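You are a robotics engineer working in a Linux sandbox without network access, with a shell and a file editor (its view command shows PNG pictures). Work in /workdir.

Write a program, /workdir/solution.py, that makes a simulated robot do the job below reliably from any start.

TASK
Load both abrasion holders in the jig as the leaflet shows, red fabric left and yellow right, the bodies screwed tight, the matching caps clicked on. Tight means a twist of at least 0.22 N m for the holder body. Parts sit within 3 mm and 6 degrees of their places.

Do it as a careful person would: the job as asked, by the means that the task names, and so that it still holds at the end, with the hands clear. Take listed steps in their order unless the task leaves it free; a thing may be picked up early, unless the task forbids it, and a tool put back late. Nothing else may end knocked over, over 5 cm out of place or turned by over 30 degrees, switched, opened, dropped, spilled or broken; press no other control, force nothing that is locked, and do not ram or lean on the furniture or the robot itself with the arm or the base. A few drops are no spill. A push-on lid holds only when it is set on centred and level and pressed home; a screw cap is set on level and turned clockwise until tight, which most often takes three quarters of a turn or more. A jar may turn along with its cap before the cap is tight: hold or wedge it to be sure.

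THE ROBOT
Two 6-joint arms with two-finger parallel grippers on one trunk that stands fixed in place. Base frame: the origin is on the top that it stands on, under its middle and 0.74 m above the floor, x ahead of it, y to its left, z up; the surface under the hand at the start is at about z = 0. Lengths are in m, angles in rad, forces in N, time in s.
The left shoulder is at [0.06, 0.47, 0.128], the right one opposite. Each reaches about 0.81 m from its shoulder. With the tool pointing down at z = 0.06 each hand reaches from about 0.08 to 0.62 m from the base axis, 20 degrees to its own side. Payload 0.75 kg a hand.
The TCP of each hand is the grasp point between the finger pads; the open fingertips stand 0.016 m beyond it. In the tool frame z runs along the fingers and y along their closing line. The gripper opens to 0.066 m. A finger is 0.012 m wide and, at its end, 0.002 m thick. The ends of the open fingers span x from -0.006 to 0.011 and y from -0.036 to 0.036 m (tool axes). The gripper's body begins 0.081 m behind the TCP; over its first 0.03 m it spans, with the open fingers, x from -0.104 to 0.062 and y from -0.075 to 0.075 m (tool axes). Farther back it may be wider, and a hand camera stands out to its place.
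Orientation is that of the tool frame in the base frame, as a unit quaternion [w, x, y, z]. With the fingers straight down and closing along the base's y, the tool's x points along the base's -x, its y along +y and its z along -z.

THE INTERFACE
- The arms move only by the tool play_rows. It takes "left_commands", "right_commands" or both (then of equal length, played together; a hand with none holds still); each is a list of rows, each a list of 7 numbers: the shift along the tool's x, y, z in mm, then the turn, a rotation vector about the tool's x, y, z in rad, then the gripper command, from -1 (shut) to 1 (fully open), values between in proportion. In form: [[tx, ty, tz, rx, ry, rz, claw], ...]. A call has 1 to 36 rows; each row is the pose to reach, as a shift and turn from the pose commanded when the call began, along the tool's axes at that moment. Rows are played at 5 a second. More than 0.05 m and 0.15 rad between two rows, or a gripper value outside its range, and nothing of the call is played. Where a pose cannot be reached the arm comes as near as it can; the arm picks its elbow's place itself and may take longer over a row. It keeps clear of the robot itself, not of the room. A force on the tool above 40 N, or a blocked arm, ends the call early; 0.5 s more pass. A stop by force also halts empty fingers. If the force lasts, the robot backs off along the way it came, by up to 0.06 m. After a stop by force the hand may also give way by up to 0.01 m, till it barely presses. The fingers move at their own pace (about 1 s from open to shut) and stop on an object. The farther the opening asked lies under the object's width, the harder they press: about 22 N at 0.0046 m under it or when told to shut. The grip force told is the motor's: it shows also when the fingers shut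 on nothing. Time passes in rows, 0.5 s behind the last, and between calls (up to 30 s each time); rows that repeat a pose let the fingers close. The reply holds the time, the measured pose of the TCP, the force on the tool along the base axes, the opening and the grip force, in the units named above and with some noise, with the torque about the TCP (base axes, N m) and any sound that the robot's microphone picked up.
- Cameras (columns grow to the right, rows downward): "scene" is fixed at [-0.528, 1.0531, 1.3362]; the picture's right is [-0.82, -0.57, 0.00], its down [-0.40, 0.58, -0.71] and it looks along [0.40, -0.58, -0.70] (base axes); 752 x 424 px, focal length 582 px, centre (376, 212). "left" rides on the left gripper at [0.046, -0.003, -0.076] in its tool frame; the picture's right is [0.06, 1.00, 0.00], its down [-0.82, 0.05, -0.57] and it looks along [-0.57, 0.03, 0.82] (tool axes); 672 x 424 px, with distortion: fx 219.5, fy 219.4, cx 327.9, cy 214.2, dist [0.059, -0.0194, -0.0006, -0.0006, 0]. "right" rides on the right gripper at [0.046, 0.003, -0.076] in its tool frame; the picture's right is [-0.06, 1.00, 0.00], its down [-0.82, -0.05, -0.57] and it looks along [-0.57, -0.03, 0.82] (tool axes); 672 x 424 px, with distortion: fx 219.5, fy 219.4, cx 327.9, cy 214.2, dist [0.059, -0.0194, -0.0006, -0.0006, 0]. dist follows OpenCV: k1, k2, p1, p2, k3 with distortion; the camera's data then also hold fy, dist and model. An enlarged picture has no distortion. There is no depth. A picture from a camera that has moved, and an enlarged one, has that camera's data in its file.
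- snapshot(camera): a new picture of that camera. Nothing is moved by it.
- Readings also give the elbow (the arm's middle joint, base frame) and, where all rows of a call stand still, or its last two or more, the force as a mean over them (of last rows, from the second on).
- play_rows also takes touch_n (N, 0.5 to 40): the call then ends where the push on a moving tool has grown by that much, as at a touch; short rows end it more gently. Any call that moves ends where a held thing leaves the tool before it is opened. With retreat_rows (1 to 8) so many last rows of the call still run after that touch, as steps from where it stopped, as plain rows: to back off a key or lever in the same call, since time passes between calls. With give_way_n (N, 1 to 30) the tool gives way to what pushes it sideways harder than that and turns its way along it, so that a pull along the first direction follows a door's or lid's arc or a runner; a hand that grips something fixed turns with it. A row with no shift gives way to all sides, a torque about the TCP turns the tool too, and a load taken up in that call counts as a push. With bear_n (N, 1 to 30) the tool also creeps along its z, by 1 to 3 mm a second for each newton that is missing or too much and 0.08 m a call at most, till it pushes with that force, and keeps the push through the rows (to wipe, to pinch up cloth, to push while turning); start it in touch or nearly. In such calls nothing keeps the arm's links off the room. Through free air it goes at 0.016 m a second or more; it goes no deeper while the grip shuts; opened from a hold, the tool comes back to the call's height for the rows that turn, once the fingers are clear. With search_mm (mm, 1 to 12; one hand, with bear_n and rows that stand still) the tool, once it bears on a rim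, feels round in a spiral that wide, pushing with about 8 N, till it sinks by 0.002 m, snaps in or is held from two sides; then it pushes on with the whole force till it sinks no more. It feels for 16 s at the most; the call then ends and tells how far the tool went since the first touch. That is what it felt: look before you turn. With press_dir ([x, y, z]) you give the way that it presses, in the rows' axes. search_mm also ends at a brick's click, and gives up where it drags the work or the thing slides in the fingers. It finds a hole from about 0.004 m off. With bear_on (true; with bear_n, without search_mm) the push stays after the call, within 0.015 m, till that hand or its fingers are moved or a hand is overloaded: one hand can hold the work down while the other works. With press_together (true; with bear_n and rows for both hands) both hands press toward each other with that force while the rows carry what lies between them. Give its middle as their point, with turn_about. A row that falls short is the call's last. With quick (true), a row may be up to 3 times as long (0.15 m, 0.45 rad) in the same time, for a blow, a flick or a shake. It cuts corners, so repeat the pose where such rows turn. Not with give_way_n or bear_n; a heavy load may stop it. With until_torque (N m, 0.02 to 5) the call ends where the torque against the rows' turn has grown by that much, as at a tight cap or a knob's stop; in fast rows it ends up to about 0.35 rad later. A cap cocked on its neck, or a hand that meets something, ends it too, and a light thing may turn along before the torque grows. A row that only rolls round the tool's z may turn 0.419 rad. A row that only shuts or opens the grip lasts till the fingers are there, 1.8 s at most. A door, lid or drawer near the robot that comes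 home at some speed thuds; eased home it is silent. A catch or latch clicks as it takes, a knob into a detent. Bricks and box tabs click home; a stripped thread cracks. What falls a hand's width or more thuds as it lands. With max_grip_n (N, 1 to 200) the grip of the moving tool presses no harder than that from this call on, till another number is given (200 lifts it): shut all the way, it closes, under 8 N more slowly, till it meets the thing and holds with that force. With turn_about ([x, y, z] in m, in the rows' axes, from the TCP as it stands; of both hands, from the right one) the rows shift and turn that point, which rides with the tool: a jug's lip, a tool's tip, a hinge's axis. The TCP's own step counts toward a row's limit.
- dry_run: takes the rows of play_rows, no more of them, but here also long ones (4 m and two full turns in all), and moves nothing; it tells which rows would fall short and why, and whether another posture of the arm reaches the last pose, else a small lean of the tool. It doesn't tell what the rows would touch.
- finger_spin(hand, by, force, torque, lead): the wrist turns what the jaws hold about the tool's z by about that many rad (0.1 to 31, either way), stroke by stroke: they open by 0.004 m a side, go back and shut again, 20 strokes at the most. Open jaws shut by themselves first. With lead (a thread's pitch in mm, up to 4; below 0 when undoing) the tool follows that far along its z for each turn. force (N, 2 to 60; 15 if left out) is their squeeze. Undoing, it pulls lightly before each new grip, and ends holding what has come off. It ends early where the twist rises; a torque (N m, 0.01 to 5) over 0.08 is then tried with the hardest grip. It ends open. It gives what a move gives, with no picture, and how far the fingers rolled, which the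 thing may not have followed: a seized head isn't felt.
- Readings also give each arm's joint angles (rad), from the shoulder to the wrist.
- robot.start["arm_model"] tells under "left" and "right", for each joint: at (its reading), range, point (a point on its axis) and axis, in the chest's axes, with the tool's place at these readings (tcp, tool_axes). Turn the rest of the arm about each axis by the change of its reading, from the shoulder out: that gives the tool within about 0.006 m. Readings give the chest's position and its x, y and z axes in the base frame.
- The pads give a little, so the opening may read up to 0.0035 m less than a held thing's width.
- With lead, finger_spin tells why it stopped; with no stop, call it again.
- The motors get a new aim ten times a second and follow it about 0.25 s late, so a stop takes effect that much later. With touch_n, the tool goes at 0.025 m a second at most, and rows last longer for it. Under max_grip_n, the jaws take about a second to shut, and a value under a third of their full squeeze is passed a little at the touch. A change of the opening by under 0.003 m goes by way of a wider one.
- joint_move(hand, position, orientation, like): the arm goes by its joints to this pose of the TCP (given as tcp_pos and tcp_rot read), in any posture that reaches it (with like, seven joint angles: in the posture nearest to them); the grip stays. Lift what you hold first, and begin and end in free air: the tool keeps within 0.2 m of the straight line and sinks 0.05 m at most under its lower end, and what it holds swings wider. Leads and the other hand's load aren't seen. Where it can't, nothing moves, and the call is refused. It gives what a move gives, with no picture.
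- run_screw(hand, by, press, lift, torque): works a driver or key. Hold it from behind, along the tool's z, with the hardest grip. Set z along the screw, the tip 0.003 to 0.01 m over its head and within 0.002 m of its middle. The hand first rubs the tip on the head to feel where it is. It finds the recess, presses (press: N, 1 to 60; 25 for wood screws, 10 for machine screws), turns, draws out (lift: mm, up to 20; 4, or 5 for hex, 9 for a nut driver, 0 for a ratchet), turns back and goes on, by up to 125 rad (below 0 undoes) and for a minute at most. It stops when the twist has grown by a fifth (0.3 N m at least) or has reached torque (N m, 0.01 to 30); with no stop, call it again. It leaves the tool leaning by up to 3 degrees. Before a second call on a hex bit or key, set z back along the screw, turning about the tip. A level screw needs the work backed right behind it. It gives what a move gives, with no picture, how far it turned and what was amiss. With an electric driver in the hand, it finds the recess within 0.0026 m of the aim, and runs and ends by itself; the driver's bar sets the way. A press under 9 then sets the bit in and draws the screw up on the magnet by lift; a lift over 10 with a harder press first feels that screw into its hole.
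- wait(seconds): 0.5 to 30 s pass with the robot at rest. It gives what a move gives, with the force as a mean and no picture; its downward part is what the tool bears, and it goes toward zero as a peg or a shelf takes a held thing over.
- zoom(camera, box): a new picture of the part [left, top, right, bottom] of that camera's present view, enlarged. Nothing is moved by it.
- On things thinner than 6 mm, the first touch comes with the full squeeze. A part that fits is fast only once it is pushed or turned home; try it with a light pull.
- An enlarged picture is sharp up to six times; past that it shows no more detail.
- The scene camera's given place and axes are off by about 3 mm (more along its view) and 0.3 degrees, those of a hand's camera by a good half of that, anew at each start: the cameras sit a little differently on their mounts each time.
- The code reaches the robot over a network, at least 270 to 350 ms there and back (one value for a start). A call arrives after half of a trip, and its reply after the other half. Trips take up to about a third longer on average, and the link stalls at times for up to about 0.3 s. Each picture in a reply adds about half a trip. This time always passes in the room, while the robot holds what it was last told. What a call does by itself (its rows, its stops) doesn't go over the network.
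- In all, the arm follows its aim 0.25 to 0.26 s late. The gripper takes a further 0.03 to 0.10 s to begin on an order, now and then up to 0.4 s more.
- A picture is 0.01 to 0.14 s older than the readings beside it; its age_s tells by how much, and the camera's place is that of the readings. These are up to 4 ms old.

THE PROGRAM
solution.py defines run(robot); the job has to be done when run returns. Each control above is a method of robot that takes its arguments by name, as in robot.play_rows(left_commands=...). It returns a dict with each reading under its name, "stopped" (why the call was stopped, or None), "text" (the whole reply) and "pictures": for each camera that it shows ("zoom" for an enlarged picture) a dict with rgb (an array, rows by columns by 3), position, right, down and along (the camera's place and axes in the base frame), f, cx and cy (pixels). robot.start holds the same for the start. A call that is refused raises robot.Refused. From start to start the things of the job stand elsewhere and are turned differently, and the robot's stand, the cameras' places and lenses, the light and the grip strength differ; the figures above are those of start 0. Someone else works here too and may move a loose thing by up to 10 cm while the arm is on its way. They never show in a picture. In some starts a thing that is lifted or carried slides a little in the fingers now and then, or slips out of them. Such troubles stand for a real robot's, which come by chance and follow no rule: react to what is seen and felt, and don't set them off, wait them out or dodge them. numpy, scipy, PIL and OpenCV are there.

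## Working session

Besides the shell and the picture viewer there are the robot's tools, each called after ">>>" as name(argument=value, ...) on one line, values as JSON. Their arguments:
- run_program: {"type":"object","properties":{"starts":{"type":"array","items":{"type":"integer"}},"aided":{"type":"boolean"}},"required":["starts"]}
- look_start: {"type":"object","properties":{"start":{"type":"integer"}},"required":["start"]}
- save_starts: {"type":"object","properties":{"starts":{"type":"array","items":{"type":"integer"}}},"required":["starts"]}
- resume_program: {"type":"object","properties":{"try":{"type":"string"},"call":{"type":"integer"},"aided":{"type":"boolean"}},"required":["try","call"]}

Start 0 reads:
t: 0.0
left_tcp_pos: [0.3392, 0.1025, 0.2104]
left_tcp_rot: [-0.003, 0.0, 1.0, 0.005]
left_force: [0.0, -0.6, -0.1]
left_torque: [0.02, 0.05, 0.0]
left_grip_width: 0.0658
left_grip_force: 0.0
left_joint angles: [0.922, 0.375, 0.0, 1.112, 0.0, 1.669, 0.92]
left_elbow: [0.1619, 0.3387, 0.3855]
right_tcp_pos: [0.3323, -0.123, 0.2559]
right_tcp_rot: [-0.003, 0.0, 1.0, -0.005]
right_force: [0.2, -0.1, 0.6]
right_torque: [-0.01, -0.01, 0.0]
right_grip_width: 0.0662
right_grip_force: 0.1
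right_joint angles: [0.906, 0.316, 0.0, 1.049, 0.0, 1.789, 0.904]
right_elbow: [0.1538, -0.3548, 0.3965]
chest position: [0.0002, -0.0001, 0.1279]
chest axes: [[1.0, 0.0, 0.0], [0.0, 1.0, 0.0], [0.0, 0.0, 1.0]]
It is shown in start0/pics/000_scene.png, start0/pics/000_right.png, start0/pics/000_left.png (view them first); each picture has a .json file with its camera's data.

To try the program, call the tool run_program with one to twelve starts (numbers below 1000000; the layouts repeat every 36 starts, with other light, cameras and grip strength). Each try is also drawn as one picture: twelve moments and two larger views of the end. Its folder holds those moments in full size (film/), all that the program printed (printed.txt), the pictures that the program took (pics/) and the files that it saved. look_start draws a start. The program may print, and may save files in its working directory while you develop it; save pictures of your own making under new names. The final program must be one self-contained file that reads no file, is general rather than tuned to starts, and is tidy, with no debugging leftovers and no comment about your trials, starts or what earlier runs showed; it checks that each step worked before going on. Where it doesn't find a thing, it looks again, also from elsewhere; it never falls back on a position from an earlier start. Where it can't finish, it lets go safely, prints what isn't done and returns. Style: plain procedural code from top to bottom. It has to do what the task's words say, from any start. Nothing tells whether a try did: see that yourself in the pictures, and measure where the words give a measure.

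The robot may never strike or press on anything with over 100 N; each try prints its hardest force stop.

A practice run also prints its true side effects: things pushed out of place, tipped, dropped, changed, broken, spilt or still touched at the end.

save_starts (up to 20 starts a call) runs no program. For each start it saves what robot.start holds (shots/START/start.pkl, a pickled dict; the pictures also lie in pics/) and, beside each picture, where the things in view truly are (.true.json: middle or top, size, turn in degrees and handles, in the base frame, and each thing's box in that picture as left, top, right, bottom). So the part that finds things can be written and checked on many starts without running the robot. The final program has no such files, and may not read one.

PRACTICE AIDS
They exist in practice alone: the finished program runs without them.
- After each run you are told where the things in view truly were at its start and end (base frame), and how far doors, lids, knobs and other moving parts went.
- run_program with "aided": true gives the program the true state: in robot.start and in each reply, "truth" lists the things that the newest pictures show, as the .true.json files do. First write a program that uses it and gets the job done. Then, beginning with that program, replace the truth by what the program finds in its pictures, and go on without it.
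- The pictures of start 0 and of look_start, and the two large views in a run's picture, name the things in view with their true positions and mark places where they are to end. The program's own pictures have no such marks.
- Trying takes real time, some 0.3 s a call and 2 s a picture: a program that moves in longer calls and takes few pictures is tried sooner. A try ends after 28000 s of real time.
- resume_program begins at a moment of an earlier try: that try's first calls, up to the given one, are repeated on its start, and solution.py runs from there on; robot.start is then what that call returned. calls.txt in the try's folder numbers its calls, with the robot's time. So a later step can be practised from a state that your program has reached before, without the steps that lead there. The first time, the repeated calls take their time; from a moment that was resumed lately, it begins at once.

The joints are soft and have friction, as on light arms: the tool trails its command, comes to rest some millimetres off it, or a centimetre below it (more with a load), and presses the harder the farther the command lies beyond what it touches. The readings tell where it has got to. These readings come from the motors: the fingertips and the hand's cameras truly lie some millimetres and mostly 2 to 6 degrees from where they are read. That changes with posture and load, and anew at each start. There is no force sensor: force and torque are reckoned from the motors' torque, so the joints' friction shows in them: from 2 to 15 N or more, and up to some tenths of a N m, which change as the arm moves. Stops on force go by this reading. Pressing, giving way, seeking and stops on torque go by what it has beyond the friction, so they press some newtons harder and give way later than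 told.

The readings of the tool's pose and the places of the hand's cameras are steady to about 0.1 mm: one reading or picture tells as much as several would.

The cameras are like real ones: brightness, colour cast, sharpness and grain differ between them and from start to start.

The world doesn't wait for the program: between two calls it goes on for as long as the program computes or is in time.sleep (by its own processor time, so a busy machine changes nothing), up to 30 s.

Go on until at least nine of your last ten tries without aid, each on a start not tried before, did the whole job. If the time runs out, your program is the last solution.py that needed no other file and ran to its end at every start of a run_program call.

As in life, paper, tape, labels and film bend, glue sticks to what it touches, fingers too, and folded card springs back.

```bash
cd /workdir; ls -laR . | head -50; cat start0/pics/*.json; nproc; python3 -V
```

```text
.:
total 16
drwxr-xr-x  4 agent agent 4096 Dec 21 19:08 .
drwxr-xr-x 22 root  root  4096 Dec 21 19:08 ..
drwxr-xr-x  2 agent agent 4096 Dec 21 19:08 pics
drwxr-xr-x  3 agent agent 4096 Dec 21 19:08 start0

./pics:
total 8
drwxr-xr-x 2 agent agent 4096 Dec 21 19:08 .
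drwxr-xr-x 4 agent agent 4096 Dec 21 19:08 ..

./start0:
total 12
drwxr-xr-x 3 agent agent 4096 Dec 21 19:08 .
drwxr-xr-x 4 agent agent 4096 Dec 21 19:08 ..
drwxr-xr-x 2 agent agent 4096 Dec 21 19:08 pics

./start0/pics:
total 1212
drwxr-xr-x 2 agent agent   4096 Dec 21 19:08 .
drwxr-xr-x 3 agent agent   4096 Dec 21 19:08 ..
-rw-r--r-- 1 agent agent    273 Jan  1  1970 000_left.json
-rw-r--r-- 1 agent agent 369110 Jan  1  1970 000_left.png
-rw-r--r-- 1 agent agent    278 Jan  1  1970 000_right.json
-rw-r--r-- 1 agent agent 350495 Jan  1  1970 000_right.png
-rw-r--r-- 1 agent agent    197 Jan  1  1970 000_scene.json
-rw-r--r-- 1 agent agent 492500 Jan  1  1970 000_scene.png
{"position": [0.2927, 0.0985, 0.2872], "right": [-0.06, 0.9982, 0.0102], "down": [0.8205, 0.0436, 0.57], "along": [0.5685, 0.0426, -0.8216], "f": 219.5, "cx": 327.9, "cy": 214.2, "fy": 219.4, "dist": [0.059, -0.0194, -0.0006, -0.0006, 0], "model": "radial", "age_s": 0.044}{"position": [0.2867, -0.1193, 0.3326], "right": [0.0583, 0.9982, -0.0117], "down": [0.8205, -0.0412, 0.57], "along": [0.5686, -0.0428, -0.8215], "f": 219.5, "cx": 327.9, "cy": 214.2, "fy": 219.4, "dist": [0.059, -0.0194, -0.0006, -0.0006, 0], "model": "radial", "age_s": 0.033}{"position": [-0.528, 1.0531, 1.3362], "right": [-0.823, -0.568, 0.0], "down": [-0.4001, 0.5798, -0.7097], "along": [0.4031, -0.5841, -0.7045], "f": 582.5, "cx": 376.0, "cy": 212.0, "age_s": 0.055}2
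Python 3.13.15
```

View /workdir/start0/pics/000_scene.png

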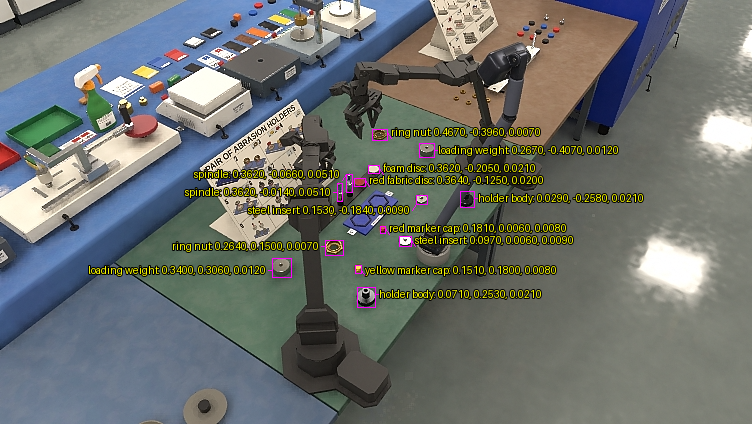

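View /workdir/start0/pics/000_left.png

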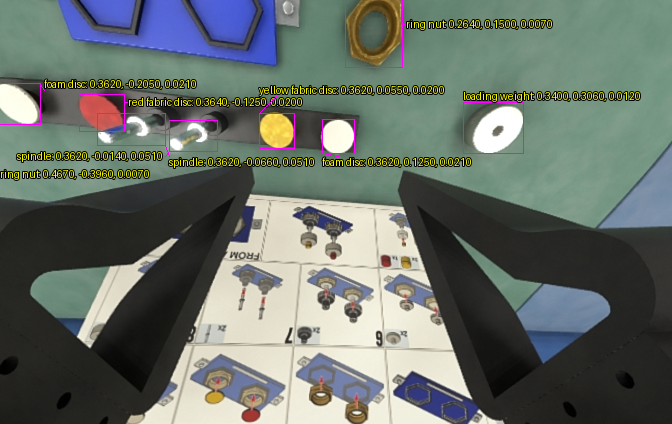

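View /workdir/start0/pics/000_right.png

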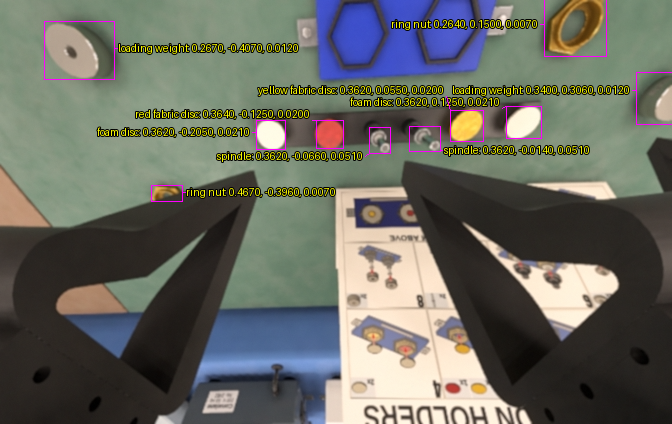

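```bash
cd /workdir; cat > solution.py <<'EOF'
import numpy as np, pickle
from PIL import Image
def run(robot):
    s = robot.start
    for k,v in s.items():
        if k!='pictures': print(k, v)
    for k,v in s['pictures'].items():
        print(k, {a:b for a,b in v.items() if a!='rgb'})
    print([m for m in dir(robot)])
    r = robot.zoom(camera='scene', box=[195,90,345,250])
    print(r['text'])
    print(r['pictures']['zoom']['rgb'].shape, {a:b for a,b in r['pictures']['zoom'].items() if a!='rgb'})
    r = robot.zoom(camera='scene', box=[300,150,450,260])
    r = robot.zoom(camera='scene', box=[260,220,410,320])
    r = robot.zoom(camera='scene', box=[360,110,510,220])
    r = robot.zoom(camera='left', box=[130,190,480,424])
    r = robot.zoom(camera='right', box=[280,0,560,160])
EOF
```

```text
(no output)
```

>>> run_program(starts=[0], aided=true)

```text
start 0: the program ran to its end; ended at 3 s after 6 calls; force stops 0; side effects: none; picture: runs/001_start0/film.png
truly, at the start (base frame, m): ring nut middle [0.264, 0.15, 0.007], turned 140.0 degrees; red fabric disc middle [0.364, -0.125, 0.02], turned 87.0 degrees; foam disc middle [0.362, 0.125, 0.021], turned 90.0 degrees; steel insert middle [0.097, 0.006, 0.009], turned -170.0 degrees; spindle middle [0.362, -0.014, 0.051], turned 90.0 degrees; loading weight middle [0.34, 0.306, 0.012], turned -37.0 degrees; ring nut middle [0.467, -0.396, 0.007], turned -158.0 degrees; yellow fabric disc middle [0.362, 0.055, 0.02], turned 90.0 degrees; foam disc middle [0.362, -0.205, 0.021], turned 90.0 degrees; steel insert middle [0.153, -0.184, 0.009], turned 133.0 degrees; spindle middle [0.362, -0.066, 0.051], turned 90.0 degrees; loading weight middle [0.267, -0.407, 0.012], turned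 76.0 degrees; holder body middle [0.071, 0.253, 0.021], turned 145.0 degrees; red marker cap middle [0.181, 0.006, 0.008], turned -2.0 degrees; holder body middle [0.029, -0.258, 0.021], turned -29.0 degrees; yellow marker cap middle [0.151, 0.18, 0.008], turned -9.0 degrees
truly, at the end (base frame, m): ring nut middle [0.264, 0.15, 0.007], turned 140.0 degrees; red fabric disc middle [0.364, -0.125, 0.02], turned 87.0 degrees; foam disc middle [0.362, 0.125, 0.021], turned 90.0 degrees; steel insert middle [0.097, 0.006, 0.009], turned -170.0 degrees; spindle middle [0.362, -0.014, 0.051], turned 90.0 degrees; loading weight middle [0.34, 0.306, 0.012], turned -37.0 degrees; ring nut middle [0.467, -0.396, 0.007], turned -158.0 degrees; yellow fabric disc middle [0.362, 0.055, 0.02], turned 90.0 degrees; foam disc middle [0.362, -0.205, 0.021], turned 90.0 degrees; steel insert middle [0.153, -0.184, 0.009], turned 133.0 degrees; spindle middle [0.362, -0.066, 0.051], turned 90.0 degrees; loading weight middle [0.267, -0.407, 0.012], turned 76.0 degrees; holder body middle [0.071, 0.253, 0.021], turned 145.0 degrees; red marker cap middle [0.181, 0.006, 0.008], turned -2.0 degrees; holder body middle [0.029, -0.258, 0.021], turned -29.0 degrees; yellow marker cap middle [0.151, 0.18, 0.008], turned -9.0 degrees
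, 0.0007, 0.0075], [0.0008, 0.9999, 0.0113], [-0.0075, 0.0113, -0.9999]]}, 'right': {'at': [0.9053, 0.3166, 0.0, 1.04912, 0.00035, 1.78931, 0.90373], 'range': [[-3.05433, 3.05433], [-1.81514, 1.22173], [0.0, 0.0], [0.03491, 3.10669], [-3.05433, 3.05433], [-1.8326, 2.19911], [-3.05433, 3.05433]], 'point': [[0.06, -0.47, -0.048], [0.06, -0.47, 0.0], [0.06, -0.47, 0.0], [0.1526, -0.352, 0.2666], [0.2735, -0.198, 0.3073], [0.334, -0.121, 0.3276], [0.3331, -0.1221, 0.2229]], 'axis': [[0.0, 0.0, 1.0], [-0.7866, 0.6175, 0.0], [0.0, 0.0, 0.0], [-0.7866, 0.6175, 0.0], [0.6046, 0.7701, 0.2036], [-0.7866, 0.6174, 0.0004], [-0.0086, -0.0104, -0.9999]], 'slides': [False, False, False, False, False, False, False], 'tcp': [0.3323, -0.123, 0.1279], 'tool_axes': [[-1.0, -0.0008, 0.0078], [-0.0009, 0.9999, -0.0104], [-0.0078, -0.0104, -0.9999]]}}
scene {'position': array([-0.528 ,  1.0531,  1.3362]), 'right': array([-0.823, -0.568,  0.   ]), 'down': array([-0.4001,  0.5798, -0.7097]), 'along': array([ 0.4031, -0.5841, -0.7045]), 'f': 582.5, 'cx': 376.0, 'cy': 212.0, 'age_s': 0.055}
right {'position': array([ 0.2867, -0.1193,  0.3326]), 'right': array([ 0.0583,  0.9982, -0.0117]), 'down': array([ 0.8205, -0.0412,  0.57  ]), 'along': array([ 0.5686, -0.0428, -0.8215]), 'f': 219.5, 'cx': 327.9, 'cy': 214.2, 'fy': 219.4, 'dist': array([ 0.059 , -0.0194, -0.0006, -0.0006,  0.    ]), 'model': 'radial', 'age_s': 0.033}
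left {'position': array([0.2927, 0.0985, 0.2872]), 'right': array([-0.06  ,  0.9982,  0.0102]), 'down': array([0.8205, 0.0436, 0.57  ]), 'along': array([ 0.5685,  0.0426, -0.8216]), 'f': 219.5, 'cx': 327.9, 'cy': 214.2, 'fy': 219.4, 'dist': array([ 0.059 , -0.0194, -0.0006, -0.0006,  0.    ]), 'model': 'radial', 'age_s': 0.044}
['Refused', '__class__', '__delattr__', '__dict__', '__dir__', '__doc__', '__eq__', '__firstlineno__', '__format__', '__ge__', '__getattr__', '__getattribute__', '__getstate__', '__gt__', '__hash__', '__init__', '__init_subclass__', '__le__', '__lt__', '__module__', '__ne__', '__new__', '__reduce__', '__reduce_ex__', '__repr__', '__setattr__', '__sizeof__', '__static_attributes__', '__str__', '__subclasshook__', '__weakref__', '_answer', '_n', 'start']
2.65 times; it has an f, cx and cy of its own
(424, 752, 3) {'position': array([-0.528 ,  1.0531,  1.3362]), 'right': array([-0.823, -0.568,  0.   ]), 'down': array([-0.4001,  0.5798, -0.7097]), 'along': array([ 0.4031, -0.5841, -0.7045]), 'f': 1543.5, 'cx': 656.9, 'cy': 323.3, 'age_s': 0.074}
```

>>> save_starts(starts=[0,1,2,3,4,5,6,7,8,9,10,11,12,13,14,15,16,17,18,19])

```text
shots/0: start.pkl, pics/000_scene.true.json, pics/000_right.true.json, pics/000_left.true.json
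shots/1: start.pkl, pics/000_scene.true.json, pics/000_right.true.json, pics/000_left.true.json
shots/2: start.pkl, pics/000_scene.true.json, pics/000_right.true.json, pics/000_left.true.json
shots/3: start.pkl, pics/000_scene.true.json, pics/000_right.true.json, pics/000_left.true.json
shots/4: start.pkl, pics/000_scene.true.json, pics/000_right.true.json, pics/000_left.true.json
shots/5: start.pkl, pics/000_scene.true.json, pics/000_right.true.json, pics/000_left.true.json
shots/6: start.pkl, pics/000_scene.true.json, pics/000_right.true.json, pics/000_left.true.json
shots/7: start.pkl, pics/000_scene.true.json, pics/000_right.true.json, pics/000_left.true.json
shots/8: start.pkl, pics/000_scene.true.json, pics/000_right.true.json, pics/000_left.true.json
shots/9: start.pkl, pics/000_scene.true.json, pics/000_right.true.json, pics/000_left.true.json
shots/10: start.pkl, pics/000_scene.true.json, pics/000_right.true.json, pics/000_left.true.json
shots/11: start.pkl, pics/000_scene.true.json, pics/000_right.true.json, pics/000_left.true.json
shots/12: start.pkl, pics/000_scene.true.json, pics/000_right.true.json, pics/000_left.true.json
shots/13: start.pkl, pics/000_scene.true.json, pics/000_right.true.json, pics/000_left.true.json
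shots/14: start.pkl, pics/000_scene.true.json, pics/000_right.true.json, pics/000_left.true.json
shots/15: start.pkl, pics/000_scene.true.json, pics/000_right.true.json, pics/000_left.true.json
shots/16: start.pkl, pics/000_scene.true.json, pics/000_right.true.json, pics/000_left.true.json
shots/17: start.pkl, pics/000_scene.true.json, pics/000_right.true.json, pics/000_left.true.json
shots/18: start.pkl, pics/000_scene.true.json, pics/000_right.true.json, pics/000_left.true.json
shots/19: start.pkl, pics/000_scene.true.json, pics/000_right.true.json, pics/000_left.true.json
```

```bash
cd /workdir; ls -R runs/001_start0; cat runs/001_start0/printed.txt | cut -c1-6000; cat runs/001_start0/calls.txt; cat shots/0/pics/000_scene.true.json
```

```text
runs/001_start0:
calls.txt
film
film.png
pics
printed.txt
solution.py

runs/001_start0/film:
00_0s.png
01_0s.png
02_0s.png
03_0s.png
04_0s.png
05_0s.png
06_3s.png
07_3s.png
08_3s.png
09_3s.png
10_3s.png
11_3s.png

runs/001_start0/pics:
000_left.json
000_left.png
000_right.json
000_right.png
000_scene.json
000_scene.png
001_zoom.json
001_zoom.png
002_zoom.json
002_zoom.png
003_zoom.json
003_zoom.png
004_zoom.json
004_zoom.png
005_zoom.json
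005_zoom.png
006_zoom.json
006_zoom.png
stopped None
text t: 0.0
left_tcp_pos: [0.3392, 0.1025, 0.2104]
left_tcp_rot: [-0.003, 0.0, 1.0, 0.005]
left_force: [0.0, -0.6, -0.1]
left_torque: [0.02, 0.05, 0.0]
left_grip_width: 0.0658
left_grip_force: 0.0
left_joint angles: [0.922, 0.375, 0.0, 1.112, 0.0, 1.669, 0.92]
left_elbow: [0.1619, 0.3387, 0.3855]
right_tcp_pos: [0.3323, -0.123, 0.2559]
right_tcp_rot: [-0.003, 0.0, 1.0, -0.005]
right_force: [0.2, -0.1, 0.6]
right_torque: [-0.01, -0.01, 0.0]
right_grip_width: 0.0662
right_grip_force: 0.1
right_joint angles: [0.906, 0.316, 0.0, 1.049, 0.0, 1.789, 0.904]
right_elbow: [0.1538, -0.3548, 0.3965]
chest position: [0.0002, -0.0001, 0.1279]
chest axes: [[1.0, 0.0, 0.0], [0.0, 1.0, 0.0], [0.0, 0.0, 1.0]]
t 0.0
left_tcp_pos [0.3392, 0.1025, 0.2104]
left_tcp_rot [-0.003, 0.0, 1.0, 0.005]
left_force [0.0, -0.6, -0.1]
left_torque [0.02, 0.05, 0.0]
left_grip_width 0.0658
left_grip_force 0.0
left_joint angles [0.922, 0.375, 0.0, 1.112, 0.0, 1.669, 0.92]
left_elbow [0.1619, 0.3387, 0.3855]
right_tcp_pos [0.3323, -0.123, 0.2559]
right_tcp_rot [-0.003, 0.0, 1.0, -0.005]
right_force [0.2, -0.1, 0.6]
right_torque [-0.01, -0.01, 0.0]
right_grip_width 0.0662
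right_grip_force 0.1
right_joint angles [0.906, 0.316, 0.0, 1.049, 0.0, 1.789, 0.904]
right_elbow [0.1538, -0.3548, 0.3965]
chest position [0.0002, -0.0001, 0.1279]
chest axes [[1.0, 0.0, 0.0], [0.0, 1.0, 0.0], [0.0, 0.0, 1.0]]
truth [{'name': 'ring nut', 'centre': [0.264, 0.15, 0.007], 'size': [0.058, 0.05, 0.014], 'yaw': 140.0, 'tilt': 0, 'foot_top_z': [0.0, 0.014]}, {'name': 'red fabric disc', 'centre': [0.364, -0.125, 0.02], 'size': [0.038, 0.038, 0.002], 'yaw': 87.0, 'tilt': 0, 'foot_top_z': [0.019, 0.021]}, {'name': 'foam disc', 'centre': [0.362, 0.125, 0.021], 'size': [0.038, 0.038, 0.004], 'yaw': 90.0, 'tilt': 0, 'foot_top_z': [0.019, 0.023]}, {'name': 'steel insert', 'centre': [0.097, 0.006, 0.009], 'size': [0.038, 0.038, 0.018], 'yaw': -170.0, 'tilt': 0, 'foot_top_z': [0.0, 0.019]}, {'name': 'spindle', 'centre': [0.362, -0.014, 0.051], 'size': [0.018, 0.018, 0.092], 'yaw': 90.0, 'tilt': 0, 'foot_top_z': [0.005, 0.097]}, {'name': 'loading weight', 'centre': [0.34, 0.306, 0.012], 'size': [0.052, 0.052, 0.024], 'yaw': -37.0, 'tilt': 0, 'foot_top_z': [0.0, 0.024]}, {'name': 'ring nut', 'centre': [0.467, -0.396, 0.007], 'size': [0.058, 0.05, 0.014], 'yaw': -158.0, 'tilt': 0, 'foot_top_z': [0.0, 0.014]}, {'name': 'yellow fabric disc', 'centre': [0.362, 0.055, 0.02], 'size': [0.038, 0.038, 0.002], 'yaw': 90.0, 'tilt': 0, 'foot_top_z': [0.019, 0.021]}, {'name': 'foam disc', 'centre': [0.362, -0.205, 0.021], 'size': [0.038, 0.038, 0.004], 'yaw': 90.0, 'tilt': 0, 'foot_top_z': [0.019, 0.023]}, {'name': 'steel insert', 'centre': [0.153, -0.184, 0.009], 'size': [0.038, 0.038, 0.018], 'yaw': 133.0, 'tilt': 0, 'foot_top_z': [0.0, 0.019]}, {'name': 'spindle', 'centre': [0.362, -0.066, 0.051], 'size': [0.018, 0.018, 0.092], 'yaw': 90.0, 'tilt': 0, 'foot_top_z': [0.005, 0.097]},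 {'name': 'loading weight', 'centre': [0.267, -0.407, 0.012], 'size': [0.052, 0.052, 0.024], 'yaw': 76.0, 'tilt': 0, 'foot_top_z': [0.0, 0.024]}, {'name': 'holder body', 'centre': [0.071, 0.253, 0.021], 'size': [0.052, 0.052, 0.041], 'yaw': 145.0, 'tilt': 0, 'foot_top_z': [0.0, 0.041]}, {'name': 'red marker cap', 'centre': [0.181, 0.006, 0.008], 'size': [0.018, 0.018, 0.016], 'yaw': -2.0, 'tilt': 0, 'foot_top_z': [0.0, 0.016]}, {'name': 'holder body', 'centre': [0.029, -0.258, 0.021], 'size': [0.052, 0.052, 0.041], 'yaw': -29.0, 'tilt': 0, 'foot_top_z': [0.0, 0.041]}, {'name': 'yellow marker cap', 'centre': [0.151, 0.18, 0.008], 'size': [0.018, 0.018, 0.016], 'yaw': -9.0, 'tilt': 0, 'foot_top_z': [0.0, 0.016]}]
arm_model {'left': {'at': [0.92153, 0.37525, 0.0, 1.11247, -0.00017, 1.66801, 0.92014], 'range': [[-3.05433, 3.05433], [-1.81514, 1.22173], [0.0, 0.0], [0.03491, 3.10669], [-3.05433, 3.05433], [-1.8326, 2.19911], [-3.05433, 3.05433]], 'point': [[0.06, 0.47, -0.048], [0.06, 0.47, 0.0], [0.06, 0.47, 0.0], [0.16, 0.3383, 0.2573], [0.2804, 0.1795, 0.274], [0.3407, 0.1001, 0.2823], [0.3398, 0.1013, 0.1775]], 'axis': [[0.0, 0.0, -1.0], [0.7966, 0.6045, 0.0], [0.0, 0.0, 0.0], [0.7966, 0.6045, 0.0], [-0.6024, 0.7938, -0.0831], [0.7966, 0.6045, 0.0002], [0.0083, -0.0113, 0.9999]], 'slides': [False, False, False, False, False, False, False], 'tcp': [0.3391, 0.1024, 0.0825], 'tool_axes': [[-1.0, 0.0007, 0.0075], [0.0008, 0.9999, 0.0113], [-0.0075, 0.0113, -0.9999]]}, 'right': {'at': [0.9053, 0.3166, 0.0, 1.04912, 0.00035, 1.78931, 0.90373], 'range': [[-3.05433, 3.05433], [-1.81514, 1.22173], [0.0, 0.0], [0.03491, 3.10669], [-3.05433, 3.05433], [-1.8326, 2.19911], [-3.05433, 3.05433]], 'point': [[0.06, -0.47, -0.048], [0.06, -0.47, 0.0], [0.06, -0.47, 0.0], [0.1526, -0.352, 0.2666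], [0.2735, -0.198, 0.3073], [0.334, -0.121, 0.3276], [0.3331, -0.1221, 0.2229]], 'axis': [[0.0, 0.0, 1.0], [-0.7866, 0.6175, 0.0], [0.0, 0.0, 0.0], [-0.7866, 0.6175, 0.0], [0.6046, 0.7701, 0.2036], [-0.7866, 0.6174, 0.0004], [-0.0086, -0.0104, -0.9999]], 'slides': [False, False, False, False, False, False, False], 'tcp': [0.3323, -0.123, 0.1279], 'tool_axes': [[-1.0, -0.0008, 0.0078], [-0.0009, 0.9999, -0.0104], [-0.0078, -0.0104, -0.9999]]}}
scene {'position': array([-0.528 ,  1.0531,  1.3362]), 'right': array([-0.823, -0.568,  0.   ]), 'down': array([-0.4001,  0.5798, -0.7097]), 'along': array([ 0.4031, -0.5841, -0.7045]), 'f': 582.5, 'cx': 376.0, 'cy': 212.0, 'age_s': 0.055}
right {'position': array([ 0.2867, -0.1193,  0.3326]), 'right': array([ 0.0583,  0.9982, -0.0117]), 'down': array([ 0.8205, -0.0412,  0.57  ]), 'along': array([ 0.5686, -0.0428, -0.8215]), 'f': 219.5, 'cx': 327.9, 'cy': 214.2, 'fy': 219.4, 'dist': array([ 0.059 , -0.0194, -0.0006, -0.0006,  0.    ]), 'model': 'radial', 'age_s': 0.033}
left {'position': array([0.2927, 0.0985, 0.2872]), 'right': array([-0.06  ,  0.9982,  0.0102]), 'down': array([0.8205, 0.0436, 0.57  ]), 'along': array([ 0.5685,  0.0426, -0.8216]), 'f': 219.5, 'cx': 327.9, 'cy': 214.2, 'fy': 219.4, 'dist': array([ 0.059 , -0.0194, -0.0006, -0.0006,  0.    ]), 'model': 'radial', 'age_s': 0.044}
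['Refused', '__class__', '__delattr__', '__dict__', '__dir__', '__doc__', '__eq__', '__firstlineno__', '__format__', '__ge__', '__getattr__', '__getattribute__', '__getstate__', '__gt__', '__hash__', '__init__', '__init_subclass__', '__le__', '__lt__', '__module__', '__ne__', '__new__', '__reduce__', '__reduce_ex__', '__repr__', '__setattr__', '__sizeof__', '__static_attributes__', '__str__', '__subclasshook__', '__weakref__', '_answer', '_n', 'start']
2.65 times; it has an f, cx and cy of its own
(424, 752, 3) {'position': array([-0.528 ,  1.0531,  1.3362]), 'right': array([-0.823, -0.568,  0.   ]), 'down': array([-0.4001,  0.5798, -0.7097]), 'along': array([ 0.4031, -0.5841, -0.7045]), 'f': 1543.5, 'cx': 656.9, 'cy': 323.3, 'age_s': 0.074}
1 0.2 s zoom
2 0.7 s zoom
3 1.2 s zoom
4 1.8 s zoom
5 2.4 s zoom
6 2.9 s zoom
{"time_s": 0.0, "things": [{"name": "ring nut", "centre": [0.264, 0.15, 0.007], "size": [0.058, 0.05, 0.014], "yaw": 140.0, "tilt": 0, "foot_top_z": [0.0, 0.014], "box": [325, 240, 343, 255]}, {"name": "red fabric disc", "centre": [0.364, -0.125, 0.02], "size": [0.038, 0.038, 0.002], "yaw": 87.0, "tilt": 0, "foot_top_z": [0.019, 0.021], "box": [354, 178, 365, 186]}, {"name": "foam disc", "centre": [0.362, 0.125, 0.021], "size": [0.038, 0.038, 0.004], "yaw": 90.0, "tilt": 0, "foot_top_z": [0.019, 0.023]}, {"name": "steel insert", "centre": [0.097, 0.006, 0.009], "size": [0.038, 0.038, 0.018], "yaw": -170.0, "tilt": 0, "foot_top_z": [0.0, 0.019], "box": [399, 236, 411, 246]}, {"name": "spindle", "centre": [0.362, -0.014, 0.051], "size": [0.018, 0.018, 0.092], "yaw": 90.0, "tilt": 0, "foot_top_z": [0.005, 0.097], "box": [337, 183, 342, 201]}, {"name": "loading weight", "centre": [0.34, 0.306, 0.012], "size": [0.052, 0.052, 0.024], "yaw": -37.0, "tilt": 0, "foot_top_z":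 [0.0, 0.024], "box": [272, 258, 291, 277]}, {"name": "ring nut", "centre": [0.467, -0.396, 0.007], "size": [0.058, 0.05, 0.014], "yaw": -158.0, "tilt": 0, "foot_top_z": [0.0, 0.014], "box": [372, 129, 387, 140]}, {"name": "yellow fabric disc", "centre": [0.362, 0.055, 0.02], "size": [0.038, 0.038, 0.002], "yaw": 90.0, "tilt": 0, "foot_top_z": [0.019, 0.021]}, {"name": "foam disc", "centre": [0.362, -0.205, 0.021], "size": [0.038, 0.038, 0.004], "yaw": 90.0, "tilt": 0, "foot_top_z": [0.019, 0.023], "box": [368, 165, 379, 173]}, {"name": "steel insert", "centre": [0.153, -0.184, 0.009], "size": [0.038, 0.038, 0.018], "yaw": 133.0, "tilt": 0, "foot_top_z": [0.0, 0.019], "box": [416, 195, 427, 204]}, {"name": "spindle", "centre": [0.362, -0.066, 0.051], "size": [0.018, 0.018, 0.092], "yaw": 90.0, "tilt": 0, "foot_top_z": [0.005, 0.097], "box": [346, 174, 352, 192]}, {"name": "loading weight", "centre": [0.267, -0.407, 0.012], "size": [0.052, 0.052, 0.024], "yaw": 76.0, "tilt": 0, "foot_top_z": [0.0, 0.024], "box": [419, 143, 434, 157]}, {"name": "holder body", "centre": [0.071, 0.253, 0.021], "size": [0.052, 0.052, 0.041], "yaw": 145.0, "tilt": 0, "foot_top_z": [0.0, 0.041], "box": [357, 287, 375, 307]}, {"name": "red marker cap", "centre": [0.181, 0.006, 0.008], "size": [0.018, 0.018, 0.016], "yaw": -2.0, "tilt": 0, "foot_top_z": [0.0, 0.016], "box": [380, 226, 385, 233]}, {"name": "holder body", "centre": [0.029, -0.258, 0.021], "size": [0.052, 0.052, 0.041], "yaw": -29.0, "tilt": 0, "foot_top_z": [0.0, 0.041], "box": [460, 191, 474, 207]}, {"name": "yellow marker cap", "centre": [0.151, 0.18, 0.008], "size": [0.018, 0.018, 0.016], "yaw": -9.0, "tilt": 0, "foot_top_z": [0.0, 0.016], "box": [355, 265, 361, 273]}]}
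```

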